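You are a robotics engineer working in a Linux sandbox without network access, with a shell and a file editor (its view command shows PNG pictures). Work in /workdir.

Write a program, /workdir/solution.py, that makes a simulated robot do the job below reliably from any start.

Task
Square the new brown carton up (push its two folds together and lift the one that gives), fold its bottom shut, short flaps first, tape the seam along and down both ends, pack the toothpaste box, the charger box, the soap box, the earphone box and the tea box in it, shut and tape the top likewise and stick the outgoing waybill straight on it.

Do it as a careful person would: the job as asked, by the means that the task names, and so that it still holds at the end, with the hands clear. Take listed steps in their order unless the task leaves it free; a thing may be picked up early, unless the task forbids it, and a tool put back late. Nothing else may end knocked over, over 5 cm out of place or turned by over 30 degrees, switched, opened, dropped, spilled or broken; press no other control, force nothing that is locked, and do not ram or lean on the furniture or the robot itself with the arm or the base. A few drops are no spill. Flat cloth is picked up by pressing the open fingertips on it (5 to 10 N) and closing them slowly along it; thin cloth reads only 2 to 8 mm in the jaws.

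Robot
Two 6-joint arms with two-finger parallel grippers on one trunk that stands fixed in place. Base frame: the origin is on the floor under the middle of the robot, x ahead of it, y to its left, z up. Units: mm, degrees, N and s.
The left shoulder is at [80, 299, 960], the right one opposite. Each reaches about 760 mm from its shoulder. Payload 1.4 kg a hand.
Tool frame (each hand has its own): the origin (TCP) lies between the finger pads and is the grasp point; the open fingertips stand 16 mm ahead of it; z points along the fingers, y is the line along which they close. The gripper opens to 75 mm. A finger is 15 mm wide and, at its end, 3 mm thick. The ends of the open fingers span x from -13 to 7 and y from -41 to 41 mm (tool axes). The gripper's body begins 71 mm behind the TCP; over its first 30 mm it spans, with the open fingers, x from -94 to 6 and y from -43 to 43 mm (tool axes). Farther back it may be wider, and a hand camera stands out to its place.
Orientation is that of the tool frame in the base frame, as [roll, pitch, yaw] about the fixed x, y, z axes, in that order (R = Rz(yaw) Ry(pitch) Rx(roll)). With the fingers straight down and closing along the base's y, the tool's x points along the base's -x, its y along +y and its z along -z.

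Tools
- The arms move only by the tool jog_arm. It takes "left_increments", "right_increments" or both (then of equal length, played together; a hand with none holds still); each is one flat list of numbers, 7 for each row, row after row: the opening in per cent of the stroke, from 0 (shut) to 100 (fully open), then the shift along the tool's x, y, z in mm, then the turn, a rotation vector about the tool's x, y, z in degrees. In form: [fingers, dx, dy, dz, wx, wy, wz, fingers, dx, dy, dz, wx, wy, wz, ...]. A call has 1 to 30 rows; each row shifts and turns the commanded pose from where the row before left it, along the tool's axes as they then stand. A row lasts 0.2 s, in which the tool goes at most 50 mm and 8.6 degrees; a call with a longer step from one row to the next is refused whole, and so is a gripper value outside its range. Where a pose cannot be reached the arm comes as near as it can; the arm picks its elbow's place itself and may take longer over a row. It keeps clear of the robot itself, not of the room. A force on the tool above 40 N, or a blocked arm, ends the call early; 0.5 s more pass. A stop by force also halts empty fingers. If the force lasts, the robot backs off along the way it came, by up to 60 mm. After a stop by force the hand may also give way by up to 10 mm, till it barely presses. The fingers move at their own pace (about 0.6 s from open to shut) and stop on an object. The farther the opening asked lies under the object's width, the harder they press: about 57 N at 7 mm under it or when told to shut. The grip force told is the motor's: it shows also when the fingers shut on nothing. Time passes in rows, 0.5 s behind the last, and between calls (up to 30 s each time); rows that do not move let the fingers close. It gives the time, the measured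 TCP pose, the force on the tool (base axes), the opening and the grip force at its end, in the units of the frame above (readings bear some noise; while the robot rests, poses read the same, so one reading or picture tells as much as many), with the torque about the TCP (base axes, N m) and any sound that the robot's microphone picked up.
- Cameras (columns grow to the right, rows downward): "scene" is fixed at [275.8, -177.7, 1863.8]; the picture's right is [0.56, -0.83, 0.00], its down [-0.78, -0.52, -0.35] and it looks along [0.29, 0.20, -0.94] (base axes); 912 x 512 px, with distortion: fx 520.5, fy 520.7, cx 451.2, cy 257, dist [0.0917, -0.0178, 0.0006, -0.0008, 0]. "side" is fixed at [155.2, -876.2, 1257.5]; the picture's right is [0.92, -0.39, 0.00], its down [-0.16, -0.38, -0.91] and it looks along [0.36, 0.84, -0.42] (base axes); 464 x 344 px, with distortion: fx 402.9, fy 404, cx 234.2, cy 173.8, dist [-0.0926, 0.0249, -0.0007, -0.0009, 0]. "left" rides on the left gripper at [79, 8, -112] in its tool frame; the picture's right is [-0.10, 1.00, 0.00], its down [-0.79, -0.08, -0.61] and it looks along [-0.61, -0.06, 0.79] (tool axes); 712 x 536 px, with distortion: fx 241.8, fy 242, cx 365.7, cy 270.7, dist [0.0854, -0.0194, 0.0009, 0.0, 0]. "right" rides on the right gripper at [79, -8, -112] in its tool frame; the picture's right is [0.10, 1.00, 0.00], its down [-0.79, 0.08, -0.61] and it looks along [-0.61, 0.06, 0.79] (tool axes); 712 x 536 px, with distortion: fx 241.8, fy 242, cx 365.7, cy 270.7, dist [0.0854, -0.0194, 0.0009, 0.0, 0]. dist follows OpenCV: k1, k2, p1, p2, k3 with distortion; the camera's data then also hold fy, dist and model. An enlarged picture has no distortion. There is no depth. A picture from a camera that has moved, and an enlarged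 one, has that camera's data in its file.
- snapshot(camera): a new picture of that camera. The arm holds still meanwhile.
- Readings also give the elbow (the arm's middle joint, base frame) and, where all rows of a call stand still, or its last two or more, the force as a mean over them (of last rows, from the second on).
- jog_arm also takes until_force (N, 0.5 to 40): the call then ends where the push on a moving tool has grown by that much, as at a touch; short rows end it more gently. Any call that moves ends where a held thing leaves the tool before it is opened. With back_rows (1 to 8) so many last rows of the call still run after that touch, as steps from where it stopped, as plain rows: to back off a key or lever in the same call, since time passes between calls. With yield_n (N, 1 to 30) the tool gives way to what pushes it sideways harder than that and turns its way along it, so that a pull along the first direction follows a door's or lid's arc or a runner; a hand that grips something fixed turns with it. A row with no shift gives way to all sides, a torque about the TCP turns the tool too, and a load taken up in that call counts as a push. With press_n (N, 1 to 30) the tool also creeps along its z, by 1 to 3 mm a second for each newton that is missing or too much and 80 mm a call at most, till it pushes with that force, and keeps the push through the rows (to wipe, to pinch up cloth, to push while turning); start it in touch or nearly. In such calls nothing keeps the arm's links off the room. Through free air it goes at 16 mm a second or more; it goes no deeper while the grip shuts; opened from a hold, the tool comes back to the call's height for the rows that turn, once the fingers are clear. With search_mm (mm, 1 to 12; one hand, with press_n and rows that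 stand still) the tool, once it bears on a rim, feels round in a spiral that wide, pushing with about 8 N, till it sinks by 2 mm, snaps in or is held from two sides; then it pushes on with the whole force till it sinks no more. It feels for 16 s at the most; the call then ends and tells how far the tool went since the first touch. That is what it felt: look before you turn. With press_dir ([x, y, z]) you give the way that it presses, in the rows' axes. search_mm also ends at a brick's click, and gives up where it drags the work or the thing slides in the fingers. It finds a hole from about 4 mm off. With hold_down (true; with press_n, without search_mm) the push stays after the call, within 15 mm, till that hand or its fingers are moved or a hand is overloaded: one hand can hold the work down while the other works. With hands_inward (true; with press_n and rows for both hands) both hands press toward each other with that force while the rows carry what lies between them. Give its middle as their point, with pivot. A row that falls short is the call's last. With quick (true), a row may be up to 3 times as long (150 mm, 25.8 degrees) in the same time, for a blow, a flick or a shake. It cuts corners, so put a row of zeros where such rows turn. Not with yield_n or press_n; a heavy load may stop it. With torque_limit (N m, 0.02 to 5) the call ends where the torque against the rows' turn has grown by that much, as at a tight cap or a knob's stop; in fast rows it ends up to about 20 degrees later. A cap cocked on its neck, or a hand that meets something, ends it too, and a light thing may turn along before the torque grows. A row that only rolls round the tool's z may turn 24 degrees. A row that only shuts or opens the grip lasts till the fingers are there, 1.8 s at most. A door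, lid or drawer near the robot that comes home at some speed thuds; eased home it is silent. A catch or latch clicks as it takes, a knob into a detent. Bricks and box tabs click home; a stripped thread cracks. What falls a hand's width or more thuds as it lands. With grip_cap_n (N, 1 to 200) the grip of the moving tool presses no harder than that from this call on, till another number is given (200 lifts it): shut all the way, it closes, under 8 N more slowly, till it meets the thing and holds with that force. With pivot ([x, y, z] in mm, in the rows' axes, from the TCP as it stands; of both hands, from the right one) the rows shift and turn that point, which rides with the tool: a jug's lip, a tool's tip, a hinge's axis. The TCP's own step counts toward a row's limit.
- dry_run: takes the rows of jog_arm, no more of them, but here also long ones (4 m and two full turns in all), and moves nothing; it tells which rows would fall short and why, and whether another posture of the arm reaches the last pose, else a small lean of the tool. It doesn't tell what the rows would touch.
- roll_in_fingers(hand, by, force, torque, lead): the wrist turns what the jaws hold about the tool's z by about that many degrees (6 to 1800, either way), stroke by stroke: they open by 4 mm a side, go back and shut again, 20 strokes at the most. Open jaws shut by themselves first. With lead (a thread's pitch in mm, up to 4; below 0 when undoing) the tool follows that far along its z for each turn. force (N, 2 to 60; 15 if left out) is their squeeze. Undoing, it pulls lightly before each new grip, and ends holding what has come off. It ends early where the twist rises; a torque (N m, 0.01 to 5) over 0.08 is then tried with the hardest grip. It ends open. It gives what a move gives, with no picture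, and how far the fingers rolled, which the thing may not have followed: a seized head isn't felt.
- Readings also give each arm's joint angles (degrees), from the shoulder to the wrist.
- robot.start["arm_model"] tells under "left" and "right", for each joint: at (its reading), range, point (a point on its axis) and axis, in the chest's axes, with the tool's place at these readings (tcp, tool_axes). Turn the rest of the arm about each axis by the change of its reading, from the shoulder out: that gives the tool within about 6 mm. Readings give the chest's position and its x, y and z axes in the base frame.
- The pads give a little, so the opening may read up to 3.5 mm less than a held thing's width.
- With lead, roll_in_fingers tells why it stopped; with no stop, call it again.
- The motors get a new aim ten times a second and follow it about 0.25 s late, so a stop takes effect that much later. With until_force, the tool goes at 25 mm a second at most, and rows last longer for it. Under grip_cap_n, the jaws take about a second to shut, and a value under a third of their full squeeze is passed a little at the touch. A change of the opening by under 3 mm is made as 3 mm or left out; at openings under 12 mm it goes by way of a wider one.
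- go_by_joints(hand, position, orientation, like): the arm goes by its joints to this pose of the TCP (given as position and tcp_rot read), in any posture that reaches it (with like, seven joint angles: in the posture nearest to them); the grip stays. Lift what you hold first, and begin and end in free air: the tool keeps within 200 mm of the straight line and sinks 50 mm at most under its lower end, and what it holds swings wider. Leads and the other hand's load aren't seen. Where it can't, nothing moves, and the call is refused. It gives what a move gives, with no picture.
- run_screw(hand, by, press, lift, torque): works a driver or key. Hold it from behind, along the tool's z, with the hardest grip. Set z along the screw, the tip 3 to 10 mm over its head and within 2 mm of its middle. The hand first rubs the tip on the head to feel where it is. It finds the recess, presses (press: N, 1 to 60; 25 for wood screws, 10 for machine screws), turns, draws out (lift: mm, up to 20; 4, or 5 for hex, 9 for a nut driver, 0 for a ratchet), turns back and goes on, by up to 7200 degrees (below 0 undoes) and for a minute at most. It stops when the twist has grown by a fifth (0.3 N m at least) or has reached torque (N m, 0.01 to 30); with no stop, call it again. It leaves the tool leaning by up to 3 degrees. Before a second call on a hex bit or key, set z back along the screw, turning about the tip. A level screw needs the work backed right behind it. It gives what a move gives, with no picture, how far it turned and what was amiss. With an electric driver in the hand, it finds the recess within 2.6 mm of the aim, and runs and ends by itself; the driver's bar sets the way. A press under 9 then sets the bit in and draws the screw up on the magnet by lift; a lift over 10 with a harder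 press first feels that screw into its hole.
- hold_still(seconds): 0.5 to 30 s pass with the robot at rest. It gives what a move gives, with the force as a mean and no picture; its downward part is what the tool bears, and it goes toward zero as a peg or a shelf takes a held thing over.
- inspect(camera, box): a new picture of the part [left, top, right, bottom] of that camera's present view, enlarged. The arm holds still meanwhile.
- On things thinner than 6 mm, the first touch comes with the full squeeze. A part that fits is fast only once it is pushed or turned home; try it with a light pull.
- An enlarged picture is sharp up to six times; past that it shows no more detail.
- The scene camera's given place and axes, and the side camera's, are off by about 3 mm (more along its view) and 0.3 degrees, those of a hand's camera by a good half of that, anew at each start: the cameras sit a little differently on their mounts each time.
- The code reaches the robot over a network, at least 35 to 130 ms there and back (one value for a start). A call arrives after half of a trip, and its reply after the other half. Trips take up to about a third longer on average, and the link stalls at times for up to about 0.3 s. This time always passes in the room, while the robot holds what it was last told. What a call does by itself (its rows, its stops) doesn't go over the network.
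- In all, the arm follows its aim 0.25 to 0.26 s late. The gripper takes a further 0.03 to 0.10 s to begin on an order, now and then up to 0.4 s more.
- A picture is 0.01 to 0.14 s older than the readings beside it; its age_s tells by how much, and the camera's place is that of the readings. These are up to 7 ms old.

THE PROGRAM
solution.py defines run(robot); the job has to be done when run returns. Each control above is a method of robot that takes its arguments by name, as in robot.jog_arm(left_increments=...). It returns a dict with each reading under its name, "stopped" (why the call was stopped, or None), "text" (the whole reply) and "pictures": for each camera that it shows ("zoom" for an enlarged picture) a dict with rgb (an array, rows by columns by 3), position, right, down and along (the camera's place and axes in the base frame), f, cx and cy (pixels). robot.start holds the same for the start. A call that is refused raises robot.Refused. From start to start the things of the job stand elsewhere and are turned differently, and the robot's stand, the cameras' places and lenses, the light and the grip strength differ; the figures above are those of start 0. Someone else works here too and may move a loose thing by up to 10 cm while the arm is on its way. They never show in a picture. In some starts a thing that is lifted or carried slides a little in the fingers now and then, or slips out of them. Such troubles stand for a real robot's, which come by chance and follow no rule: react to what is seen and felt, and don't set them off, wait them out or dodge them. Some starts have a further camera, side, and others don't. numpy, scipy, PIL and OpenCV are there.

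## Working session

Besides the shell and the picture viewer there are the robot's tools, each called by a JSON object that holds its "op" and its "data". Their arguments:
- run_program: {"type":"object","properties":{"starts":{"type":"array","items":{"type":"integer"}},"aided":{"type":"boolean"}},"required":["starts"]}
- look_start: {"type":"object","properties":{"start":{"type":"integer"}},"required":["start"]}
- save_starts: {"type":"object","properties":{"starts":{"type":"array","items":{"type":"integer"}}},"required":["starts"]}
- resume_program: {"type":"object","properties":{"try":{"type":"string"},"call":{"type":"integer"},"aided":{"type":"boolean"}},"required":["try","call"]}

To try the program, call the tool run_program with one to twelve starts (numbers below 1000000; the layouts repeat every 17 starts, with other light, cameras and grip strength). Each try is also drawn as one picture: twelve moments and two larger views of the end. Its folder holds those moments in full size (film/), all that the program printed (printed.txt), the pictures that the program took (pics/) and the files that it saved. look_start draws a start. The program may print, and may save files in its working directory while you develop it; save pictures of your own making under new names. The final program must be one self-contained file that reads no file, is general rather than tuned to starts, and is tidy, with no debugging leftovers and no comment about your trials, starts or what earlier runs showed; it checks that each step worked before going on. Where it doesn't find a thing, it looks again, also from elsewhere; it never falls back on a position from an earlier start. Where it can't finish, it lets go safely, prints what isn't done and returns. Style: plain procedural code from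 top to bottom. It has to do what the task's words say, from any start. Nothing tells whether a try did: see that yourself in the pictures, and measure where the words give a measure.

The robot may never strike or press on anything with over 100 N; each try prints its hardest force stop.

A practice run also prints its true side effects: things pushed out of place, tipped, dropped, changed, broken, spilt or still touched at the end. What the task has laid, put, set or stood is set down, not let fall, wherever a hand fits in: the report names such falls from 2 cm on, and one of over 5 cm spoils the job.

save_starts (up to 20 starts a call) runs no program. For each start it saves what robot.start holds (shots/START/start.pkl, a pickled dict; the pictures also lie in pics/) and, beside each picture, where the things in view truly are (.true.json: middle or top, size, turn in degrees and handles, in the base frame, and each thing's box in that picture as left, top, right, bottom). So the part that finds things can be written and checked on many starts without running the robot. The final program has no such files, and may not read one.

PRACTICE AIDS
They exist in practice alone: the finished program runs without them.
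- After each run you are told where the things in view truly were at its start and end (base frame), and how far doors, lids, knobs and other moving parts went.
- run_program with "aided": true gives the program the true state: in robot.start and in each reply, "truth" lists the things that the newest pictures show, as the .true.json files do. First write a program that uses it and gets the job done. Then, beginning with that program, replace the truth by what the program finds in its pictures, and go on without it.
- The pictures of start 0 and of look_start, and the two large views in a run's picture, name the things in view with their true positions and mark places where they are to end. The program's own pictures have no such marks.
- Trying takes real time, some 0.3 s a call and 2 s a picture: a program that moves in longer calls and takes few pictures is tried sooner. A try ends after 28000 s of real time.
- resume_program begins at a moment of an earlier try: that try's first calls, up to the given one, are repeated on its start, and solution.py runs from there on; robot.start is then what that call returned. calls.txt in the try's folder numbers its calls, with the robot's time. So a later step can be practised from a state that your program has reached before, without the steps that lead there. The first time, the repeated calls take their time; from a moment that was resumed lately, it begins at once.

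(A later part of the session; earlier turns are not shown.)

```bash
cd /workdir && cat src/a_base.py src/b_arm.py
```

```text
"""Squares up a carton, tapes its bottom, packs five boxes, tapes its top and labels it.

Units are mm, degrees and N. A pose is a 4 x 4 matrix in the base frame.
"""
from contextlib import suppress

import cv2
import numpy as np
from scipy.optimize import least_squares
from scipy.spatial.transform import Rotation

HANDS = ('left', 'right')
SIDE = {'left': 1.0, 'right': -1.0}
X, Y, Z = np.eye(3)
STATE = {}
ARM = {}


# ---------------------------------------------------------------- geometry

def rot(axis, degrees):
    a = np.asarray(axis, float) / np.linalg.norm(axis)
    k = np.array([[0, -a[2], a[1]], [a[2], 0, -a[0]], [-a[1], a[0], 0]])
    return np.eye(3) + sin(degrees) * k + (1 - cos(degrees)) * k @ k


def sin(degrees):
    return np.sin(np.radians(degrees))


def cos(degrees):
    return np.cos(np.radians(degrees))


def wrap(degrees, period=360):
    return (degrees + period / 2) % period - period / 2


def heading(vector):
    return np.degrees(np.arctan2(vector[1], vector[0]))


def unit(vector):
    return vector / (np.linalg.norm(vector, axis=-1, keepdims=True) + 1e-12)


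def pose(position, turn=np.eye(3)):
    T = np.eye(4)
    T[:3, :3], T[:3, 3] = turn, position
    return T


def shift(x=0.0, y=0.0, z=0.0):
    return pose([x, y, z])


def inv(T):
    return pose(-T[:3, :3].T @ T[:3, 3], T[:3, :3].T)


def xf(T, points):
    return np.asarray(points) @ T[:3, :3].T + T[:3, 3]


def to_vector(R):
    return np.degrees(Rotation.from_matrix(R).as_rotvec())


def from_vector(w):
    return Rotation.from_rotvec(np.radians(w)).as_matrix()


def axes(z, y):
    """The rotation with this z axis whose y axis lies as near to y as it can."""
    z = unit(np.asarray(z, float))
    y = unit(y - z * (y @ z))
    return np.array([np.cross(y, z), y, z]).T


def lean(towards=0.0, tilt=0.0, spin=0.0):
    """Fingers tilted from straight down towards a heading, then spun about their own axis."""
    return rot(Z, towards) @ rot(Y, -tilt) @ np.diag([-1.0, 1, -1]) @ rot(Z, spin)


def placed(point, turn, at):
    """The pose with this rotation that brings its own point `at` to `point`."""
    return pose(np.asarray(point, float) - turn @ at, turn)


def blend(A, B, t, at=np.zeros(3)):
    turn = A[:3, :3] @ from_vector(to_vector(A[:3, :3].T @ B[:3, :3]) * t)
    return placed(xf(A, at) * (1 - t) + xf(B, at) * t, turn, at)


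def rows_between(A, B, step, turn):
    angle = np.degrees(np.arccos(np.clip((np.sum(A[:3, :3] * B[:3, :3]) - 1) / 2, -1, 1)))
    return max(np.linalg.norm(B[:3, 3] - A[:3, 3]) / step, angle / turn)


def block(middle, yaw, size):
    """An obstacle: its middle, its axes and its half sizes."""
    return np.array(middle, float), rot(Z, yaw), np.array(size) / 2


def fail(why):
    raise RuntimeError(why)


# ---------------------------------------------------------------- the arms' model

LOW = np.array([-148.0, -88, 28, -88, 2, -118])
HIGH = np.array([173.0, 118, 170, 88, 178, 118])
UPRIGHT = np.array([0.0, 0, 90, 0, 90, 0])
STIFFNESS = np.radians([80.0, 80, 80, 10, 10, 10])      # N m per degree
FRICTION = np.array([0.22, 0.78, 0.62, 0.72, 0.5, 0.4])  # degrees by which a joint trails
MOST_LAG = np.array([9.0, 9, 9, 15.5, 20, 20])          # degrees; much more, and the robot takes the arm for blocked
TIP = np.array([-3.0, 0, 16])


def joint_lines(hand):
    s, y = SIDE[hand], 300 * SIDE[hand]
    points = np.array([[60, y, 960], [80, y, 960], [80, y, 1224], [325, y, 1284], [399, y, 1284], [434.3, y, 1284]])
    lines = np.array([[0, 0, -s], [0, 1, 0], [0, 1, 0], [0, 1, 0], [0, 0, s], [-s, 0, 0]])
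    cross = np.array([np.cross(a, np.eye(3)).T for a in lines])
    return points, lines, cross, pose([565.3, y, 1240], rot(Y, 90))


JOINTS = {hand: joint_lines(hand) for hand in HANDS}


def links(hand, q):
    """How each link has moved from the upright posture, and the tool's pose; q may be many."""
    points, _, cross, tool = JOINTS[hand]
    t = np.radians(np.asarray(q) - UPRIGHT)[..., None, None]
    M = np.zeros(t.shape[:-2] + (4, 4))
    M[..., :3, :3] = np.eye(3) + np.sin(t) * cross + (1 - np.cos(t)) * (cross @ cross)
    M[..., :3, 3] = points - (M[..., :3, :3] @ points[:, :, None])[..., 0]
    M[..., 3, 3] = 1
    for j in range(1, 6):
        M[..., j, :, :] = M[..., j - 1, :, :] @ M[..., j, :, :]
    return M, M[..., 5, :, :] @ tool


def levers(hand, q):
    """The tool's pose, and a point on each joint's axis and its direction."""
    points, lines = JOINTS[hand][:2]
    M, T = links(hand, q)
    return T, (M[:, :3, :3] @ points[:, :, None])[..., 0] + M[:, :3, 3], (M[:, :3, :3] @ lines[:, :, None])[..., 0]


def torques(hand, q, loads):
    """Joint torques with which points of the tool exert these forces."""
    T, points, lines = levers(hand, q)
    return sum((np.sum(lines * np.cross(xf(T, at) - points, force), 1) / 1000 for force, at in loads), np.zeros(6))


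def tool_pose(hand, q, errors=None):
    """Where the tool truly is at these joint readings, given the arm's calibrated errors."""
    errors = ARM[hand]['errors'] if errors is None else errors
    T, _, lines = levers(hand, q + errors[:6])
    return pose(T[:3, 3], from_vector(errors[6:9] @ lines[3:]) @ T[:3, :3])


def posture(hand, T):
    """The joint angles at which an ideal arm has its tool at T; T may be many. Out of reach, the elbow is straight."""
    side, R = SIDE[hand], T[..., :3, :3]
    x, y, z = np.moveaxis(T[..., :3, 3] + R @ [-44, 0, -166.3] - [60, 300 * side, 960], -1, 0)
    swing = np.arctan2(y, x)[..., None]
    ahead = np.cos(swing) * R[..., 0, :] + np.sin(swing) * R[..., 1, :]
    across = np.cos(swing) * R[..., 1, :] - np.sin(swing) * R[..., 0, :]
    pitch = wrap(np.degrees(np.arctan2(-R[..., 2, 2], ahead[..., 2])) - 45) + 45
    out, up = np.hypot(x, y) - 20 - 74 * cos(pitch), z + 74 * sin(pitch)
    bend = np.degrees(np.arccos(np.clip((out ** 2 + up ** 2 - 264 ** 2 - 252.24 ** 2) / (2 * 264 * 252.24), -1, 1)))
    shoulder = np.degrees(np.arctan2(out, up) - np.arctan2(252.24 * sin(bend), 264 + 252.24 * cos(bend)))
    return np.stack([-side * np.degrees(swing[..., 0]), shoulder, bend + 13.76, pitch - shoulder - bend + 76.24,
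                     90 + side * np.degrees(np.arcsin(np.clip(across[..., 2], -1, 1))),
                     -side * np.degrees(np.arctan2(across[..., 0], across[..., 1]))], -1)


def solve(hand, T):
    """The joint readings that truly bring the tool to T."""
    ideal = T
    for _ in range(3):
        q = posture(hand, ideal) - ARM[hand]['errors'][:6]
        ideal = pose(T[:3, 3], links(hand, q + ARM[hand]['errors'][:6])[1][:3, :3] @ tool_pose(hand, q)[:3, :3].T @ T[:3, :3])
    return q


def margin(q):
    """How far the joints stay from their limits; q may be many."""
    return np.minimum(q - LOW, HIGH - q).min(-1)


def eased(hand, T, tip=TIP):
    """The pose T, with the fingers leaned away from the shoulder about their tips as far as the wrist needs; T may be many."""
    poses, angles = np.reshape(T, (-1, 4, 4)), np.arange(0, 25, 3)
    tips = poses[:, :3] @ np.r_[tip, 1]
    pivots = unit(np.cross(tips - JOINTS[hand][0][0], Z))
    tries = np.array([poses] * len(angles))
    tries[..., :3, :3] = [from_vector(pivots * angle) @ poses[:, :3, :3] for angle in angles]
    tries[..., :3, 3] = tips - tries[..., :3, :3] @ tip
    best = np.argmax(np.minimum(margin(posture(hand, tries)), 14) - angles[:, None] / 20, 0)
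    return tries[best, np.arange(len(poses))].reshape(np.shape(T))


def reaching(hand, T):
    """The joint readings for T. At a joint's limit the fingers lean a little away from the shoulder."""
    point = ARM[hand]['point']
    pivot = np.cross(xf(T, point) - JOINTS[hand][0][0], Z)
    for angle in range(9):
        q = solve(hand, placed(xf(T, point), rot(pivot, angle) @ T[:3, :3], point))
        if margin(q) > 0:
            return q
    return solve(hand, T)


def lifted(hand, by, T=None):
    """The pose so far above T, or else above the hand's present aim."""
    return eased(hand, shift(z=by) @ (ARM[hand]['aim'] if T is None else T))


# ---------------------------------------------------------------- keeping clear

PLATFORM = [block([21, 0, 798], 0, [300, 900, 100]), block([6, 0, 813], 0, [300, 900, 100])]


def hand_balls(gap):
    """Balls (x, y, z, radius in the tool frame) that fill the fingers, the gripper, its camera and the wrist."""
    balls = [(x, y, z, 22) for x in (-74, -44, -14) for y in (-24, 24) for z in (-92, -116)]
    balls += [(x, y, z, 9) for x in (-87, -1) for y in (-36, 36) for z in (-78, -96)]
    balls += [(79, 0, -118, 22), (50, 0, -122, 12), (20, 0, -126, 12), (-44, 0, -140, 38), (-44, 0, -170, 42)]
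    for z in (12, 0, -14, -28, -44, -60):
        r = max(4, 1.5 + 0.13 * (16 - z))
        for x in np.arange(7 - r, r - 13 - 0.9 * (12 - z), -1.7 * r):
            balls += [(x, side * (gap / 2 + r - 2), z, r) for side in (-1, 1)]
    return np.array(balls, float)


def arm_balls(hand, q, gap, held=None):
    """For each posture the balls' middles, then their radii, and the leeway that the fingertips get."""
    M, T = links(hand, np.atleast_2d(q))
    tool = hand_balls(gap) if held is None else np.r_[hand_balls(gap), held]
    points = JOINTS[hand][0]
    parts = [(T, tool[:, :3]), (M[:, 3], points[4:5] + 64 * Z), (M[:, 2], np.linspace(points[2], points[3], 6)),
             (M[:, 1], np.linspace(points[1], points[2], 5)[2:4])]
    middles = np.concatenate([p @ F[:, :3, :3].transpose(0, 2, 1) + F[:, None, :3, 3] for F, p in parts], 1)
    leeway = np.zeros(middles.shape[1])
    leeway[:len(hand_balls(gap))] = np.clip(34 - 0.45 * (16 - hand_balls(gap)[:, 2]), 0, None)
    return middles.astype('f4'), np.r_[tool[:, 3], 37, np.full(8, 42.0)], leeway


def as_obstacle(hand, q, gap, held=None):
    middles, radii, _ = arm_balls(hand, q, gap, held)
    keep = (radii > 11) | (np.arange(len(radii)) % 5 == 0)
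    return middles[:, keep].reshape(-1, 3), np.tile(np.maximum(radii[keep], 10), len(middles))


def distances(points, blocks):
    far = np.full(points.shape[:2], 1e3, 'f4')
    for middle, turn, half in blocks:
        x, y, z = np.abs((points - np.float32(middle)) @ np.float32(turn)).transpose(2, 0, 1) - np.float32(half)[:, None, None]
        outside = np.sqrt(np.maximum(x, 0) ** 2 + np.maximum(y, 0) ** 2 + np.maximum(z, 0) ** 2)
        far = np.minimum(far, outside + np.minimum(np.maximum(np.maximum(x, y), z), 0))
    return far


def clearance(hand, q, blocks, gap, held=None, other=None, working=False):
    """For each posture, how far the arm and what it holds stay from the blocks and the other arm.

    At work the fingertips may come nearer, though not to the robot's own platform.
    """
    middles, radii, leeway = arm_balls(hand, q, gap, held)
    far = distances(middles, blocks)
    if other is not None:
        squares = (middles ** 2).sum(2)[..., None] - 2 * middles @ other[0].T + (other[0] ** 2).sum(1)
        far = np.minimum(far, (np.sqrt(np.maximum(squares, 0)) - other[1]).min(2) - 15)
    if working:
        own = distances(middles, PLATFORM) - radii - 11
        return np.minimum(far - radii + leeway, np.maximum(own, own / 8)).min(1)
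    return (far - radii).min(1)


def rate(hand, ways, blocks, gap, held=None, other=None):
    """For each way, a row of tool poses, the least of its joints' margin and its clearance."""
    q = posture(hand, np.array(ways))
    score = 1.5 * margin(q).min(1)
    for k in range(q.shape[1]):
        good = score > -3
        if good.any():
            score[good] = np.minimum(score[good], clearance(hand, q[good, k], blocks, gap, held, other, True))
    return score


def other_hand(hand):
    return HANDS[hand == 'left']


def other_arm(hand):
    other = other_hand(hand)
    return as_obstacle(other, joints(other), finger_gap(other), ARM[other]['held'])


def route(hand, start, end, blocks, gap, room=28):
    """Postures from start to end between which the joints can move evenly without touching anything."""
    other, held = other_arm(hand), ARM[hand]['held']
    weights = np.array([7, 7, 6, 4, 3, 1.5])

    def far(q):
        return clearance(hand, q, blocks, gap, held, other)

    def length(step):
        return np.linalg.norm(step * weights, axis=-1)

    def free(a, b):
        q = np.linspace(a, b, int(length(b - a) / 15) + 2)
        need = np.minimum(ends[0] + 0.08 * length(q - start), ends[1] + 0.08 * length(q - end)) - 3
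        return (far(q) >= np.minimum(room, need)).all()

    ends = far(np.array([start, end]))
    if free(start, end):
        return [start, end]
    chance = np.random.default_rng(1)
    t = chance.random((600, 1))
    vias = start * (1 - t) + end * t + chance.normal(size=(600, 6)) * chance.uniform(4, 35, (600, 1))
    vias = np.clip(vias, LOW + 5, HIGH - 5)
    vias = vias[far(vias) > room]
    outward, inward = [], []
    for via in vias[np.argsort(length(vias - start) + length(vias - end))][:200]:
        out, home = free(start, via), free(via, end)
        if out and home:
            return [start, via, end]
        outward += [via] * bool(out)
        inward += [via] * bool(home)
    for a in outward[:14]:
        for b in inward[:14]:
            if free(a, b):
                return [start, a, b, end]
    return route(hand, start, end, blocks, gap, room / 2) if room > 10 else fail(f'no clear way for the {hand} arm')


# ---------------------------------------------------------------- moving

def note(reply):
    if 'left_position' in reply:
        STATE['reply'] = reply
    STATE['heard'] += [line for line in reply.get('text', '').split('\n') if line.startswith('heard')]
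    return reply


def heard(sound, since):
    return any(sound in line for line in STATE['heard'][since:])


def reading(hand, reply=None):
    reply = reply or STATE['reply']
    return pose(reply[hand + '_position'], Rotation.from_euler('xyz', reply[hand + '_tcp_rot'], degrees=True).as_matrix())


def joints(hand):
    return posture(hand, reading(hand))


def where(hand):
    return tool_pose(hand, joints(hand))


def finger_gap(hand):
    return STATE['reply'][hand + '_finger_gap']


def take_stock(hand):
    """Makes the place where the arm stands its aim, as the robot does after a stop."""
    ARM[hand].update(sent=reading(hand), q=joints(hand), aim=where(hand), force=np.zeros(3), way=np.zeros(6), trim=np.zeros(6), lag=np.zeros(6))


def begin(robot):
    STATE.update({'robot': robot, 'heard': [], 'whole': {}, 'table colour': {}, 'scene error': np.zeros(6), 'retries': 0, 'otherwise': [], 'walls': []})
    note(robot.start if 'left_position' in robot.start else robot.hold_still(seconds=0.5))
    for hand in HANDS:
        ARM[hand] = dict(errors=np.zeros(12), opening=100.0, point=TIP, weight=[], held=None, load=None)
        take_stock(hand)


def command(hand, q, force=np.zeros(3)):
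    """The pose to ask of the soft arm so that it reaches q and exerts this force there, or as much of it as its joints allow."""
    arm = ARM[hand]
    arm['way'] = np.clip(arm['way'] + (q - arm['q']) / 0.15, -1, 1)
    arm['q'], arm['force'] = q, force
    beyond = torques(hand, q, arm['weight']) / STIFFNESS + FRICTION * arm['way'] + arm['trim']
    give = torques(hand, q, [(force, arm['point'])]) / STIFFNESS
    beyond += give * np.clip((MOST_LAG - np.sign(give) * (arm['lag'] + beyond)) / (np.abs(give) + 1e-6), 0.7, 1).min()
    beyond = np.clip(beyond, np.minimum(0, -MOST_LAG - arm['lag']), np.maximum(0, MOST_LAG - arm['lag']))
    return links(hand, np.clip(q + beyond, LOW + 0.5, HIGH - 0.5))[1]


def cut_short(hands, reply):
    """Takes stock after a call that ended early. That is a trouble, unless the hands fell only a little short of their aims."""
    short = max(np.linalg.norm(off_aim(hand)) for hand in hands)
    debug('cut short:', round(short), reply['stopped'] or [line for line in reply['text'].split('\n') if 'out of reach' in line])
    for hand in hands:
        if not reply['stopped']:
            with suppress(STATE['robot'].Refused):
                note(STATE['robot'].go_by_joints(hand=hand, position=reply[hand + '_position'], orientation=reply[hand + '_tcp_rot']))
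        take_stock(hand)
        if not reply['stopped']:
            ARM[hand]['sent'] = reading(hand, reply)
    if reply['stopped'] or short > 30:
        fail(reply['stopped'] or 'an arm does not get where it should')


def send(tracks, openings=None, **options):
    """Plays rows of commanded poses, for one hand or both."""
    last = {hand: ARM[hand]['sent'] for hand in tracks}
    rows = []
    for k in range(len(next(iter(tracks.values())))):
        parts = int(max(rows_between(last[hand], tracks[hand][k], 49, 8.4) for hand in tracks)) + 1
        rows += [{hand: blend(last[hand], tracks[hand][k], (i + 1) / parts) for hand in tracks} for i in range(parts)]
        last = rows[-1]
    for hand, opening in (openings or {}).items():
        ARM[hand]['opening'] = float(opening)
    for first in range(0, len(rows), 30):
        increments = {hand + '_increments': [] for hand in tracks}
        for row in rows[first:first + 30]:
            for hand, T in row.items():
                step = inv(ARM[hand]['sent']) @ T
                increments[hand + '_increments'] += [ARM[hand]['opening'], *step[:3, 3].tolist(), *to_vector(step[:3, :3]).tolist()]
                ARM[hand]['sent'] = T
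        reply = note(STATE['robot'].jog_arm(**increments, **options))
        if reply['stopped'] or 'out of reach' in reply['text']:
            return cut_short(list(tracks), reply)
    for hand in tracks:
        ARM[hand]['lag'] = ARM[hand]['q'] - joints(hand)


def follow(step=25, turn=6, openings=None, **ways):
    """Moves the hands together in straight lines through their stations: poses, or (pose, force to exert)."""
    ways = {hand: way if isinstance(way, list) else [way] for hand, way in ways.items()}
    tracks = {hand: [] for hand in ways}
    for k in range(max(map(len, ways.values()))):
        goals = {hand: way[min(k, len(way) - 1)] for hand, way in ways.items()}
        goals = {hand: goal if isinstance(goal, tuple) else (goal, np.zeros(3)) for hand, goal in goals.items()}
        rows = int(max(max(rows_between(ARM[hand]['aim'], T, step, turn), np.linalg.norm(force - ARM[hand]['force']) * 4 / step)
                       for hand, (T, force) in goals.items())) + 1
        for hand, (T, force) in goals.items():
            arm = ARM[hand]
            before = arm['force']
            for t in np.arange(1, rows + 1) / rows:
                q = reaching(hand, blend(arm['aim'], T, t, arm['point']))
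                if margin(q) < -4:
                    for moved in ways:
                        take_stock(moved)
                    fail(f'the {hand} arm cannot reach {T[:3, 3].round()}')
                tracks[hand].append(command(hand, q, before * (1 - t) + np.asarray(force) * t))
            arm['aim'] = T
    send(tracks, openings)


def travel(hand, T, blocks, opening=None):
    """Takes the hand to T through free air, by a way that keeps clear of the blocks and the other arm."""
    arm = ARM[hand]
    end = reaching(hand, T)
    if margin(end) < -1:
        fail(f'the {hand} arm cannot reach {T[:3, 3].round()}')
    gap = max(finger_gap(hand), 0.75 * (opening or 0))
    way, track = route(hand, arm['q'], end, blocks, gap), []
    pace = (38, 6.5) if arm['held'] is None else (28, 5)
    arm['trim'] = arm['trim'] * bool(arm['weight'])
    for a, b in zip(way, way[1:]):
        q = np.linspace(a, b, 21)
        poses, care = links(hand, q)[1], 45 / np.clip(clearance(hand, q[1:], blocks, gap, arm['held']), 18, 45)
        rows = np.r_[0, np.cumsum(care * [rows_between(A, B, *pace) for A, B in zip(poses, poses[1:])])]
        track += [command(hand, a + (b - a) * t) for t in np.interp(np.linspace(0, rows[-1], int(rows[-1]) + 2)[1:], rows, np.linspace(0, 1, 21))]
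    arm['aim'] = T
    send({hand: track}, None if opening is None else {hand: opening})


def fingers(rows=3, **openings):
    send({hand: [ARM[hand]['sent']] * rows for hand in openings}, openings)


def off_aim(hand):
    """How far the hand's working point stands from where it should."""
    arm = ARM[hand]
    return xf(where(hand), arm['point']) - xf(arm['aim'], arm['point'])


def trim(hand, against=None, gain=1.0, turning=True):
    """Learns from the readings how far the arm stays off its aim, except along what it presses against."""
    arm = ARM[hand]
    free = arm['aim'] if turning else shift(*-off_aim(hand)) @ where(hand)
    free = free if against is None else pose(against * (off_aim(hand) @ against)) @ free
    arm['trim'] = np.clip(arm['trim'] + gain * (reaching(hand, free) - joints(hand)), -7, 7)


def relax(hand):
    ARM[hand]['trim'] = np.zeros(6)


def settle(*hands, within=1.5):
    """Corrects the hands, in free air, until they stand where they should. A joint that has to turn back overcomes its friction anew."""
    for back_gain in (0.3, -0.5, -0.5, -0.5):
        off = [hand for hand in hands if np.linalg.norm(off_aim(hand)) > within]
        if not off:
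            return
        for hand in off:
            arm = ARM[hand]
            error = reaching(hand, arm['aim']) - joints(hand)
            way = np.where(np.abs(error) > 0.12, np.sign(error), arm['way'])
            trim(hand, gain=np.where(way * arm['way'] < 0, back_gain, 1))
            arm['way'] = way
        send({hand: [command(hand, ARM[hand]['q'], ARM[hand]['force'])] for hand in off})


def touch_down(**poses):
    """Lowers the hands towards these poses until their tips bear on something. Tells how much higher than expected that is."""
    follow(6, **{hand: shift(z=7) @ T for hand, T in poses.items()})
    free, found = {hand: STATE['reply'][hand + '_contact_force'][2] for hand in poses}, {}
    for height in np.arange(4, -18, -3):
        follow(4, **{hand: shift(z=height) @ T for hand, T in poses.items() if hand not in found})
        for hand in set(poses) - set(found):
            if STATE['reply'][hand + '_contact_force'][2] > min(free[hand], 6) + 5.5:
                found[hand] = height + off_aim(hand)[2] + 1
        if len(found) == len(poses):
            debug('  touch', {hand: round(found[hand], 1) for hand in poses})
            return found
    return fail('the fingertips meet nothing')


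def wait(seconds):
    note(STATE['robot'].hold_still(seconds=seconds))
```

```bash
cd /workdir && cat dev/aid.py; for s in 1106 1070 1094 1095 1117 1018 1105 1040 1012 1022 1041 1005; do echo == $s; awk '/STEP 6/,/STEP 7/' runs/155_start$s/log.txt | grep -E "^(fold a|   apart|braced|flap 1 (36|88|140|146))" | head -8 | cut -c1-150; done
```

```text
from lib import *
import lib, pickle, time
from PIL import Image
np.set_printoptions(precision=1,suppress=True,linewidth=170)
ERR16={'left':np.array([0.02,0.13,0.12,-0.37,-0.12,-0.43,-2.,0.09,-0.53]),'right':np.array([0.43,0.36,-0.42,0.25,0.94,-1.0,0.32,0.8,0.])}
TR={}
def truths(cams=('scene','side')):
    seen={}
    for c in cams:
        try: seen.update({t['name']:t for t in STATE['robot'].snapshot(camera=c)['truth']})
        except STATE['robot'].Refused: pass
    TR.update(seen);return seen
def true_carton():
    """in the frame whose z points to the bottom end (or the top, once STATE['flipped']), x towards the left wall"""
    t=truths();n='new brown carton';get=lambda s:t.get((n+' '+s).strip())
    sides=['left','right','back','front']
    P=[get('left wall'),get('right wall'),get('back wall'),get('')]+[get(f'{s} {e} flap') for e in('bottom','top') for s in sides]
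    old=STATE.get('true flaps',np.zeros(8));fl=np.array([p['now'] if p else o for p,o in zip(P[4:],old)]);STATE['true flaps']=fl
    th=P[0]['now'] if P[0] else P[1]['now'] if P[1] else 180-P[2]['now'] if P[2] else STATE.get('true corner',90.);STATE['true corner']=th
    # x to the left wall, z to the bottom: y points from the back wall to the front wall
    order=[0,1,3,2];P=[P[4*j+i] for j in range(3) for i in order];fl=fl[[0,1,3,2,4,5,7,6]]
    C=np.array([b[0] for b in panels(carton(np.eye(4),th,fl))]);k=[i for i,p in enumerate(P) if p]
    A=C[k];B=np.array([P[i]['centre'] for i in k])
    R=Rotation.align_vectors(B-B.mean(0),A-A.mean(0))[0].as_matrix();T=pose(B.mean(0)-R@A.mean(0),R)
    if STATE.get('flipped'):T=T@pose([0,0,0],rot(X,180));th=180-th;fl=fl[[4,5,7,6,0,1,3,2]]
    return carton(T,th,fl)
def report(tag):
    if 'truth' not in STATE['reply']:return print(tag,*[off_aim(h).round().astype(int) for h in HANDS])
    try:b=true_carton()
    except Exception as e:return print(tag,'no truth')
    T=b['pose']
    print(tag,'th',round(b['corner'],1),T[:3,3].round().astype(int),'az %.0f'%heading(T[:3,0]),'xz %.0f'%(100*T[2,0]),'Z',(T[:3,2]*100).round().astype(int),'fl',b['flaps'][:4].round().astype(int),*[off_aim(h).round().astype(int) for h in HANDS],'give',*[int(np.linalg.norm(ARM[h]['sent'][:3,3]-reading(h)[:3,3])) for h in HANDS],*debug_sounds())
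    return b
def fake_find():
    b=report('seen');T=b['pose'];az=heading(T[:3,0]);R=rot(Z,-az)@T[:3,:3]
    a=np.degrees(np.arctan2(R[2,1],R[1,1]));STATE['carton']=set_down(b,T[:2,3],rot(Z,az)@rot(X,90*round(a/90)));return STATE['carton']
def hook():
    lib.report=report;lib.save=save;lib.debug_gun=debug_gun;lib.debug_inside=lambda:'truth' in STATE['reply'] and inside()
def debug_gun(grip,a,b):
    t='-'
    if 'truth' in STATE['reply']:
        C=inv(true_carton()['pose']);g=TR.get('blue tape gun');c,h=xf(C,g['centre'])[1]-1,xf(C,g['handles'][0])[1]
        t='roll %.0f roller %.0f'%(h+(c-h)*1.3,h+(c-h)*2.45)
    print('  aside',a,round(b,2),'| seen y %.0f'%(a+xf(inv(STATE['carton']['pose'])@where('right')@inv(grip),ROLLER)[1]),'true',t)
def save(name='state'):
    STATE.pop('last views',None)
    for v in STATE['whole'].values():v.pop('tint',None)
    pickle.dump((ARM,THINGS,{k:v for k,v in STATE.items() if k not in('robot','reply')}),open(name+'.pkl','wb'));print('saved',name,'at',STATE['reply']['clock'])
def restore(robot,path):
    begin(robot);hook();a,t,s=pickle.load(open('/workdir/runs/'+path+'.pkl','rb'));ARM.update(a);THINGS.update(t);STATE.update(s)
    for h in HANDS:ARM[h].setdefault('lag',np.zeros(6))
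def _proj(c,P):
    q=(np.atleast_2d(P)-c['position'])@np.array([c['right'],c['down'],c['along']]).T
    return q[:,:2]/q[:,2:]*c['f']+[c['cx'],c['cy']]
def shots(name,P,r=200,cams=('side',)):
    for cam in cams:
        c=STATE.setdefault('cams',{}).get(cam)
        if c is None:c=STATE['cams'][cam]=STATE['robot'].snapshot(camera=cam)['pictures'][cam]
        u=_proj(c,P)[0];k=r*c['f']/np.linalg.norm(np.array(P)-c['position']);H,W=c['rgb'].shape[:2]
        p=STATE['robot'].inspect(camera=cam,box=[int(v) for v in(max(0,u[0]-k),max(0,u[1]-k),min(W,u[0]+k),min(H,u[1]+k))])['pictures']['zoom']
        Image.fromarray(p['rgb']).save(f'{name}_{cam}.png')
def check_things():
    tr=truths();o=[]
    for n,T in THINGS.items():
        k={'gun':'blue tape gun','feeder':'outgoing waybill'}.get(n,n);at={'gun':[93.9,16.4,0],'feeder':[-36,0,0]}.get(n,[0,0,0])
        if k in tr:o+=[n[:5],np.r_[(xf(T,at)-tr[k]['centre'])[:2],wrap(heading(T[:,0])-tr[k]['yaw']-90*(n=='feeder'),180)].round().astype(int)]
    print(*o)
def check_gun(grip):
    g=truths(('scene','side','right')).get('blue tape gun');G=where('right')@inv(grip)
    if g:print('   gun true-model (gun axes)',G[:3,:3].T@(g['centre']-xf(G,[93.9,16.4,29])),g.get('tilt'))
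def snap(name,cam):
    Image.fromarray(STATE['robot'].snapshot(camera=cam)['pictures'][cam]['rgb']).save(name+'.png')
def ends(tag='',hands=(('left',1),('right',-1))):
    C=STATE['carton']['pose']
    for hand,s in hands:
        target=xf(C,[112*s,0,20])
        turns=[lean(heading(-s*C[:3,0])+o,t,sp) for o in range(-60,61,15) for t in (30,40,50,60,70) for sp in range(-180,180,30)]
        poses=np.array([placed(target-d*R@SIGHT,R,CAMERA_AT) for R in turns for d in (200,240)])
        sc=rate(hand,poses[:,None],surroundings(),75)
        k=np.argmax(np.minimum(sc,10)+20*((poses[:,:3,:3]@SIGHT)@(-s*C[:3,0])))
        travel(hand,poses[k],surroundings(),100);wait(.6)
        shots(tag+'end',target,110,(hand,));park(hand)
def fix_things(names=None,limit=30):
    tr=truths()
    for n in names or BOXES:
        if n in tr and n in THINGS and np.linalg.norm(THINGS[n][:2,3]-tr[n]['centre'][:2])>limit:
            THINGS[n]=pose([*tr[n]['centre'][:2],TABLE],rot(Z,tr[n]['yaw']));print('fixed',n)
def inside():
    b=true_carton();tr=truths(('scene','left'));C=inv(b['pose'])
    print('inside',*[(n[:3],(xf(C,tr[n]['centre'])+[0,0,47]).round().astype(int).tolist(),round(wrap(tr[n]['yaw']-heading(b['pose'][:3,0]),180)),tr[n].get('tilt')) for n in BOXES if n in tr and n not in THINGS])
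def lab(tag,cams=('scene',),hand='right'):
    t=truths(('scene','side','right')).get('outgoing waybill')
    print(tag,t and (t['centre'],t['yaw'],t.get('tilt'),t['foot_top_z']),'gap',finger_gap('right'),off_aim('right').round(1),*debug_sounds())
    shots(tag,t['centre'] if t else xf(where('right'),[0,0,40]),100,cams)
    if hand:shots2(tag,hand,t['centre'] if t else xf(where('right'),[0,0,40]))
def shots2(tag,hand,P):
    v=look(hand,np.array(P,float),90);Image.fromarray(v['rgb']).save(tag+'_hand.png')
lib.lab=lab

import builtins,io
def quiet(robot,fn):
    """runs fn, writes the full log to log.txt and prints only a digest"""
    hook();f=open('log.txt','w',buffering=1);L=[]
    def pr(*a,**k):
        b=io.StringIO();builtins.print(*a,file=b,**k);t=b.getvalue();f.write(t);L.append(t)
    lib.print=pr;globals()['print']=pr
    import sys
    tf=open('trace.txt','w',buffering=1);send0=lib.send
    def send(tracks,*a,**k):
        ok=None
        try:send0(tracks,*a,**k);ok=True
        finally:note_trace(tracks,ok)
    def note_trace(tracks,ok):
        fr=sys._getframe(2);names=[]
        while fr and len(names)<3:
            if fr.f_code.co_name not in('<lambda>','run'):names.append(fr.f_code.co_name)
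            fr=fr.f_back
        r=STATE['reply']
        tf.write('%.1f %s %s\n'%(r['clock'],'<'.join(names),' | '.join('%s at %s off %s give %d F %s gap %.1f'%(h[0],xf(where(h),ARM[h]['point']).round().astype(int),off_aim(h).round().astype(int),np.linalg.norm(ARM[h]['sent'][:3,3]-reading(h)[:3,3]),np.round(r[h+'_contact_force']).astype(int),finger_gap(h)) for h in tracks)+('' if ok else ' CUT')))
    lib.send=send
    try:fn()
    except Exception:
        import traceback;pr(traceback.format_exc())
    finally:
        steps=[l for l in L if l.startswith('STEP')]
        builtins.print(steps[-1].strip() if steps else '','| cuts',sum(l.startswith('cut short') for l in L),'retries',sum(l.startswith('again') for l in L),'|',L[-1].split('Not done')[0][-400:])
== 1106
fold a flap 14 (np.int64(66), np.int64(10))
   apart [12, 24, 20]
braced th 88.6 [401 -68 876] az 139 xz -0 Z [  0   0 100] fl [92  5  1  0] [-1  0 -2] [0 1 0] give 35 6
flap 1 36 th 87.4 [395 -70 876] az 138 xz -0 Z [  0   0 100] fl [92 48  1  0] [-2 -4 -1] [-15   0 -12] give 13 34
flap 1 88 th 87.4 [401 -66 876] az 139 xz -0 Z [  0   0 100] fl [92 89  0  0] [ 0  1 -2] [ 2 -2  2] give 34 16
flap 1 140 th 92.4 [407 -70 876] az 140 xz -0 Z [  0   0 100] fl [ 92 142   0   0] [-1  2 -4] [ 3 -2  0] give 66 18
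fold a flap 13 (np.int64(35), np.int64(8))
   apart [11, 21, 13]
== 1070
fold a flap 16 (np.int64(66), np.int64(10))
   apart [13, 24, 19]
braced th 89.3 [405 -53 876] az 146 xz -0 Z [  0   0 100] fl [91  5  0  0] [-1  0 -4] [1 1 1] give 33 4
flap 1 36 th 87.4 [401 -53 876] az 145 xz -0 Z [  0   0 100] fl [91 48  0  0] [-2 -2 -3] [ -8   1 -12] give 12 36
flap 1 88 th 87.4 [401 -52 876] az 145 xz 0 Z [  0   0 100] fl [91 86  0  0] [-1  1 -4] [ 2 -3  3] give 31 17
flap 1 140 th 92.4 [408 -56 876] az 145 xz -0 Z [  0   0 100] fl [ 91 142   0   0] [-3  2 -6] [ 6 -2  2] give 61 16
flap 1 146 th 92.4 [408 -56 876] az 145 xz 0 Z [  0   0 100] fl [ 91 145   0   0] [-2  2 -6] [10  0  9] give 62 17
flap 1 146 th 92.4 [408 -56 876] az 145 xz 0 Z [  0   0 100] fl [ 91 146   0   0] [-2  1 -6] [8 0 6] give 62 15
== 1094
fold a flap 18 (np.int64(66), np.int64(10))
   apart [15, 24, 20]
braced th 87.6 [411 -56 876] az 144 xz -0 Z [  0   0 100] fl [90  6  0  0] [-2 -1 -1] [2 1 2] give 40 5
flap 1 36 th 87.4 [409 -57 876] az 143 xz -0 Z [  0   0 100] fl [90 52  0  0] [-1 -1  0] [-13   4 -10] give 15 34
flap 1 88 th 87.4 [410 -56 876] az 144 xz -0 Z [  0   0 100] fl [90 91  0  0] [-1  0 -1] [ 0 -2  1] give 38 16
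flap 1 140 th 92.4 [418 -58 876] az 144 xz -0 Z [  0   0 100] fl [ 90 141   0   0] [-2  1 -3] [8 0 2] give 68 16
flap 1 146 th 92.4 [418 -58 876] az 144 xz -0 Z [  0   0 100] fl [ 90 146   0   0] [-2  1 -3] [11  1  7] give 70 15
flap 1 146 th 92.4 [418 -58 876] az 144 xz -0 Z [  0   0 100] fl [ 90 146   0   0] [-2  2 -3] [8 0 4] give 69 13
== 1095
fold a flap 15 (np.int64(66), np.int64(10))
   apart [12, 24, 19]
braced th 88.4 [403 -56 876] az 147 xz -1 Z [ -1   0 100] fl [91  4  0  1] [ 0  1 -1] [1 0 0] give 35 11
flap 1 36 th 87.4 [396 -58 876] az 145 xz -0 Z [  0   0 100] fl [91 58  0  1] [ 0  0 -1] [-18   3 -18] give 10 31
flap 1 88 th 87.5 [400 -56 876] az 146 xz -0 Z [  0   0 100] fl [91 86  0  1] [ 0  1 -1] [ 2 -3  1] give 34 14
flap 1 140 th 91.7 [410 -56 876] az 148 xz -0 Z [  0   0 100] fl [ 91 134   0   1] [-2  2 -3] [4 3 0] give 63 17
flap 1 146 th 92.4 [411 -57 876] az 148 xz -0 Z [  0   0 100] fl [ 91 140   0   1] [-2  2 -3] [10  2  6] give 64 17
flap 1 146 th 92.4 [411 -57 876] az 148 xz 0 Z [  0   0 100] fl [ 91 140   0   1] [-2  2 -3] [9 2 5] give 63 16
== 1117
fold a flap 15 (np.int64(66), np.int64(10))
   apart [12, 24, 20]
braced th 88.7 [395 -53 876] az 142 xz -0 Z [  0   0 100] fl [92  5  0  0] [-1 -1 -2] [1 1 1] give 29 6
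flap 1 36 th 87.4 [391 -53 876] az 141 xz -0 Z [  0   0 100] fl [92 50  0  0] [ 0 -1 -1] [-10   1 -12] give 14 35
flap 1 88 th 87.4 [392 -52 876] az 141 xz -0 Z [  0   0 100] fl [92 88  0  0] [ 0  1 -2] [ 1 -3  1] give 28 15
flap 1 140 th 92.4 [399 -55 876] az 142 xz -0 Z [  0   0 100] fl [ 92 139   0   0] [-2  1 -4] [ 5 -1  0] give 60 17
flap 1 146 th 92.4 [399 -55 876] az 142 xz -0 Z [  0   0 100] fl [ 92 144   0   0] [-2  2 -4] [ 5 -2  2] give 61 15
== 1018
fold a flap 14 (np.int64(66), np.int64(10))
   apart [12, 24, 20]
braced th 89.6 [404 -61 876] az 143 xz -0 Z [  0   0 100] fl [91  5  0  0] [ 0  0 -3] [0 0 0] give 37 4
flap 1 36 th 87.4 [398 -61 876] az 141 xz -0 Z [  0   0 100] fl [91 54  0  0] [ 0 -2 -2] [ -9   2 -13] give 12 36
flap 1 88 th 87.4 [399 -61 876] az 141 xz -0 Z [  0   0 100] fl [91 92  0  0] [ 0  0 -2] [ 2 -4  2] give 36 18
flap 1 140 th 92.4 [407 -63 876] az 142 xz -0 Z [  0   0 100] fl [ 91 142   0   0] [-1  2 -5] [ 8 -2  4] give 67 21
flap 1 146 th 92.4 [407 -63 876] az 142 xz -0 Z [  0   0 100] fl [ 91 149   0   0] [-2  2 -5] [ 8 -1  3] give 69 19
== 1105
fold a flap 17 (np.int64(66), np.int64(10))
   apart [14, 24, 19]
braced th 88.9 [418 -57 876] az 144 xz -0 Z [  0   0 100] fl [91  5  0  0] [ 0  0 -4] [-5 -2 -1] give 36 7
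flap 1 36 th 87.4 [412 -58 876] az 142 xz -0 Z [  0   0 100] fl [91 48  0  0] [ 0 -2 -2] [-15   3 -10] give 12 33
flap 1 88 th 87.4 [414 -56 876] az 143 xz -0 Z [  0   0 100] fl [91 87  0  0] [ 0  0 -3] [ 1 -3  2] give 36 18
flap 1 140 th 92.4 [422 -59 876] az 144 xz -0 Z [  0   0 100] fl [ 91 141   0   0] [-2  1 -5] [ 9 -1  6] give 67 18
flap 1 140 th 92.4 [422 -59 876] az 144 xz -0 Z [  0   0 100] fl [ 91 144   0   0] [-2  1 -5] [ 5 -2 -1] give 66 14
flap 1 146 th 92.4 [422 -59 876] az 144 xz -0 Z [  0   0 100] fl [ 91 147   0   0] [-2  1 -5] [6 1 3] give 68 15
== 1040
fold a flap 14 (np.int64(66), np.int64(10))
   apart [11, 24, 20]
braced th 89.7 [389 -69 876] az 143 xz -0 Z [  0   0 100] fl [91  5  0  0] [ 0  2 -1] [1 0 0] give 36 6
flap 1 36 th 87.4 [384 -68 876] az 142 xz -0 Z [  0   0 100] fl [91 47  0  0] [-1  0  0] [-13   2 -12] give 8 31
flap 1 88 th 87.6 [387 -67 876] az 143 xz 0 Z [  0   0 100] fl [91 87  0  1] [-1  2 -1] [ 6 -2  0] give 33 13
flap 1 140 th 92.4 [392 -71 876] az 143 xz -0 Z [  0   0 100] fl [ 91 139   0   1] [-3  2 -3] [ 5 -1  2] give 61 19
flap 1 146 th 92.4 [392 -71 876] az 143 xz -0 Z [  0   0 100] fl [ 91 146   0   1] [-3  2 -3] [ 5 -1  1] give 62 18
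== 1012
fold a flap 14 (np.int64(66), np.int64(10))
   apart [11, 24, 20]
braced th 88.5 [395 -53 876] az 144 xz -0 Z [  0   0 100] fl [91  4  0  0] [-2 -1  0] [0 1 2] give 35 4
flap 1 36 th 87.4 [388 -55 876] az 142 xz -0 Z [  0   0 100] fl [91 50  0  0] [-2 -3  1] [-11   0 -12] give 6 36
flap 1 88 th 87.5 [391 -52 876] az 143 xz -0 Z [  0   0 100] fl [91 95  0  0] [-1  1  0] [ 1 -2 -3] give 32 12
flap 1 140 th 92.4 [399 -54 876] az 143 xz 0 Z [  0   0 100] fl [ 91 141   0   0] [-3  2 -2] [ 6  0 -1] give 60 18
flap 1 146 th 92.4 [399 -54 876] az 143 xz -0 Z [  0   0 100] fl [ 91 149   0   0] [-2  3 -2] [ 6 -1 -2] give 61 15
== 1022
fold a flap 15 (np.int64(66), np.int64(10))
   apart [12, 24, 21]
braced th 88.8 [411 -60 876] az 138 xz -0 Z [  0   0 100] fl [91  5  0  0] [-1  0 -2] [0 1 0] give 37 4
flap 1 36 th 87.4 [405 -60 876] az 135 xz -0 Z [  0   0 100] fl [91 49  0  0] [-2 -3 -1] [-12   0 -13] give 12 33
flap 1 88 th 87.4 [408 -58 876] az 136 xz -0 Z [  0   0 100] fl [91 82  0  0] [ 0  1 -3] [ 3 -4  7] give 36 22
flap 1 140 th 92.4 [413 -63 876] az 136 xz -0 Z [  0   0 100] fl [ 91 139   0   0] [-2  2 -4] [7 0 6] give 66 20
flap 1 146 th 92.4 [413 -63 876] az 136 xz -0 Z [  0   0 100] fl [ 91 148   0   0] [-2  1 -4] [ 6 -1  3] give 68 19
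== 1041
fold a flap 15 (np.int64(66), np.int64(10))
   apart [12, 24, 20]
braced th 89.7 [414 -49 876] az 141 xz -0 Z [  0   0 100] fl [91  5  0  0] [-3  2 -2] [1 0 0] give 38 6
flap 1 36 th 87.4 [408 -49 876] az 140 xz -0 Z [  0   0 100] fl [91 51  0  0] [-3  0 -1] [-13   1 -13] give 8 36
flap 1 88 th 87.4 [411 -48 877] az 140 xz 1 Z [  1   0 100] fl [91 85  0  0] [-1  2 -1] [ 2 -5  4] give 35 16
flap 1 140 th 92.4 [417 -52 876] az 141 xz -0 Z [  0   0 100] fl [ 91 134   0   0] [-3  4 -4] [10  1 11] give 60 18
flap 1 140 th 92.4 [418 -53 876] az 141 xz -0 Z [  0   0 100] fl [ 91 137   0   0] [-3  2 -4] [ 4 -2  3] give 59 16
flap 1 146 th 92.4 [420 -54 876] az 141 xz -0 Z [  0   0 100] fl [ 91 140   0   0] [-1  1 -4] [7 1 4] give 62 18
== 1005
fold a flap 15 (np.int64(66), np.int64(10))
   apart [12, 24, 20]
braced th 88.8 [419 -55 876] az 139 xz -0 Z [  0   0 100] fl [91  4  0  0] [ 1 -1 -1] [0 0 0] give 32 5
flap 1 36 th 87.4 [414 -55 876] az 137 xz -0 Z [  0   0 100] fl [91 54  0  0] [ 0 -4  0] [-13   3 -15] give 11 32
flap 1 88 th 87.4 [417 -53 876] az 138 xz -0 Z [  0   0 100] fl [91 90  0  0] [ 2  0 -1] [ 4 -2  2] give 33 12
flap 1 140 th 92.4 [422 -55 876] az 139 xz -0 Z [  0   0 100] fl [ 91 140   0   0] [-3  2 -2] [ 7 -1  7] give 63 18
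flap 1 140 th 92.4 [422 -55 876] az 139 xz -0 Z [  0   0 100] fl [ 91 143   0   0] [-3  2 -3] [ 4 -2  1] give 61 15
flap 1 146 th 92.4 [422 -55 876] az 139 xz -0 Z [  0   0 100] fl [ 91 150   0   0] [-3  2 -3] [ 5 -1  1] give 63 17
```

```bash
cd /workdir && head -3 runs/155_start1106/trace.txt; awk '$1>385 && $1<440' runs/155_start1106/trace.txt | cut -c1-260 | head -50
```

```text
1.6 travel<survey<attempt l at [201 302 992] off [-2  2 -2] give 5 F [4 2 3] gap 75.0
3.7 travel<survey<attempt r at [ 202 -300  993] off [-1  0 -1] give 5 F [3 2 2] gap 75.0
8.0 travel<tour<survey l at [439 239 920] off [-2  1 -2] give 4 F [-2 -2  1] gap 75.0
385.5 settle<bring<fold_pinching r at [ 520 -157  972] off [1 1 0] give 6 F [9 2 3] gap 0.0
386.2 settle<bring<fold_pinching r at [ 519 -157  972] off [0 1 0] give 7 F [3 1 0] gap 0.0
387.7 follow<fold_pinching<fold_right_flap l at [403  33 972] off [ 0 -1 -2] give 6 F [1 0 2] gap 44.5
388.5 settle<fold_pinching<fold_right_flap l at [402  35 971] off [-1  1 -2] give 10 F [ 1  0 -3] gap 44.5
389.2 settle<fold_pinching<fold_right_flap l at [403  34 976] off [0 0 3] give 11 F [ 0  1 -2] gap 44.5
390.0 settle<fold_pinching<fold_right_flap l at [404  34 976] off [1 0 3] give 4 F [-4  3 -2] gap 44.5
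390.7 settle<fold_pinching<fold_right_flap l at [402  33 974] off [-1 -1  1] give 7 F [ 3 -1  3] gap 44.5
392.5 fingers<fold_pinching<fold_right_flap l at [403  34 972] off [-1 -1 -1] give 5 F [1 0 3] gap 2.6
393.8 follow<fold_pinching<fold_right_flap l at [402  35 971] off [-1  0 -2] give 35 F [-1  0  4] gap 2.6
395.0 follow<push_flap<fold_pinching r at [ 504 -145  981] off [ 1 -1  0] give 8 F [6 2 1] gap 0.0
396.4 follow<push_flap<fold_pinching r at [ 456 -116  960] off [-15   0 -12] give 34 F [ 7 -3  3] gap 0.0 | l at [401  31 972] off [-2 -4 -1] give 13 F [-4  4  4] gap 2.6
397.5 follow<push_flap<fold_pinching r at [ 454 -113  958] off [-8 -5 -4] give 29 F [ 0 -4  1] gap 0.0 | l at [402  32 972] off [-1 -2 -1] give 12 F [-1  1  7] gap 2.6
398.5 follow<push_flap<fold_pinching r at [ 451 -106  944] off [-5 -3 -5] give 18 F [ 6 -3  5] gap 0.0 | l at [403  34 972] off [ 0  0 -2] give 16 F [-2  1  6] gap 2.6
399.6 follow<push_flap<fold_pinching r at [ 452 -103  939] off [ 0 -3  2] give 18 F [-4 -5  2] gap 0.0 | l at [404  35 971] off [ 1  1 -2] give 24 F [-1  1  6] gap 2.6
400.5 follow<push_flap<fold_pinching r at [ 453 -101  928] off [ 2 -2  2] give 16 F [-6 -3  2] gap 0.0 | l at [403  35 971] off [ 0  1 -2] give 34 F [ 4 -2  7] gap 2.6
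401.4 follow<push_flap<fold_pinching r at [ 457 -103  913] off [ 6 -4 -1] give 18 F [-7 -2  4] gap 0.0 | l at [404  36 971] off [ 1  2 -2] give 44 F [ 5 -3  8] gap 2.6
402.3 follow<push_flap<fold_pinching r at [ 466 -104  901] off [12 -3 -1] give 16 F [-2  0  3] gap 0.0 | l at [403  36 970] off [ 0  2 -3] give 53 F [ 3 -3  7] gap 2.6
403.2 follow<push_flap<fold_pinching r at [ 463 -102  899] off [ 9 -1 -3] give 12 F [0 0 4] gap 0.0 | l at [403  36 971] off [ 0  2 -3] give 53 F [ 4 -2  6] gap 2.6
404.3 follow<push_flap<fold_pinching r at [ 466 -105  900] off [ 9 -1  8] give 15 F [-10  -2   0] gap 0.0 | l at [402  37 970] off [-1  2 -4] give 60 F [ 2 -1  4] gap 2.6
405.1 follow<push_flap<fold_pinching r at [ 462 -106  895] off [ 5 -1  3] give 14 F [-6 -1  2] gap 0.0 | l at [402  36 970] off [-1  2 -4] give 59 F [1 0 4] gap 2.6
406.2 follow<push_flap<fold_pinching r at [ 466 -111  882] off [ 3 -2  0] give 18 F [0 3 3] gap 0.0 | l at [402  36 969] off [-1  2 -4] give 66 F [1 0 5] gap 2.6
407.6 follow<push_flap<fold_pinching r at [ 464 -110  880] off [0 0 0] give 0 F [0 0 0] gap 0.0 | l at [409  31 977] off [0 0 0] give 0 F [ 0  0 -1] gap 2.6 CUT
408.4 follow<recover<attempt l at [408  31 976] off [-1  1 -1] give 1 F [ 1  1 -1] gap 2.6 | r at [ 464 -110  879] off [0 0 0] give 0 F [0 0 0] gap 0.0
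409.9 fingers<back_off<recover l at [404  35 972] off [-5  4 -5] give 7 F [-1  2 -1] gap 21.6
411.3 follow<back_off<recover l at [382  54 994] off [-8  7 -7] give 6 F [ 1 -2 -1] gap 21.6
412.4 follow<back_off<recover l at [ 383   53 1022] off [-7  6 -4] give 12 F [-3  1 -3] gap 21.6
413.8 follow<back_off<recover r at [ 472 -120  909] off [ 3  1 -3] give 7 F [8 3 1] gap 0.0
415.1 follow<back_off<recover r at [ 468 -123  931] off [-1 -2 -6] give 9 F [7 3 0] gap 0.0
418.9 travel<park<recover l at [ 213  296 1000] off [0 0 0] give 0 F [ 0 -1  0] gap 21.6
425.4 travel<park<recover r at [ 204 -301  990] off [ 1 -1 -4] give 7 F [3 1 1] gap 0.0
426.2 travel<park<withdraw l at [203 299 994] off [ 0 -1  0] give 3 F [1 0 3] gap 21.6
427.0 travel<park<withdraw r at [ 204 -301  990] off [ 1 -1 -4] give 7 F [2 2 2] gap 0.0
432.1 travel<bring<fold_pinching r at [ 584 -184  976] off [ 3 -4  3] give 10 F [-11  -1  -4] gap 0.0
435.7 travel<bring<fold_pinching l at [ 446    0 1018] off [ 0  1 -2] give 7 F [0 0 2] gap 44.5
436.6 settle<bring<fold_pinching r at [ 582 -181  974] off [ 1 -1  1] give 12 F [-10  -2  -4] gap 0.0 | l at [ 444   -1 1016] off [-1  0 -4] give 2 F [-3  3 -3] gap 44.5
437.4 settle<bring<fold_pinching r at [ 583 -179  974] off [2 2 1] give 7 F [-1 -1 -2] gap 0.0 | l at [ 449   -4 1024] off [ 3 -2  4] give 9 F [-1  0 -3] gap 44.5
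438.1 settle<bring<fold_pinching r at [ 578 -181  973] off [-3 -1  0] give 6 F [7 1 3] gap 0.0 | l at [ 449   -3 1025] off [ 3 -2  5] give 5 F [ 6 -4  3] gap 44.5
438.9 settle<bring<fold_pinching r at [ 580 -180  968] off [-1  0 -5] give 6 F [8 2 3] gap 0.0 | l at [ 447   -1 1021] off [1 1 1] give 5 F [ 2 -1  0] gap 44.5
```

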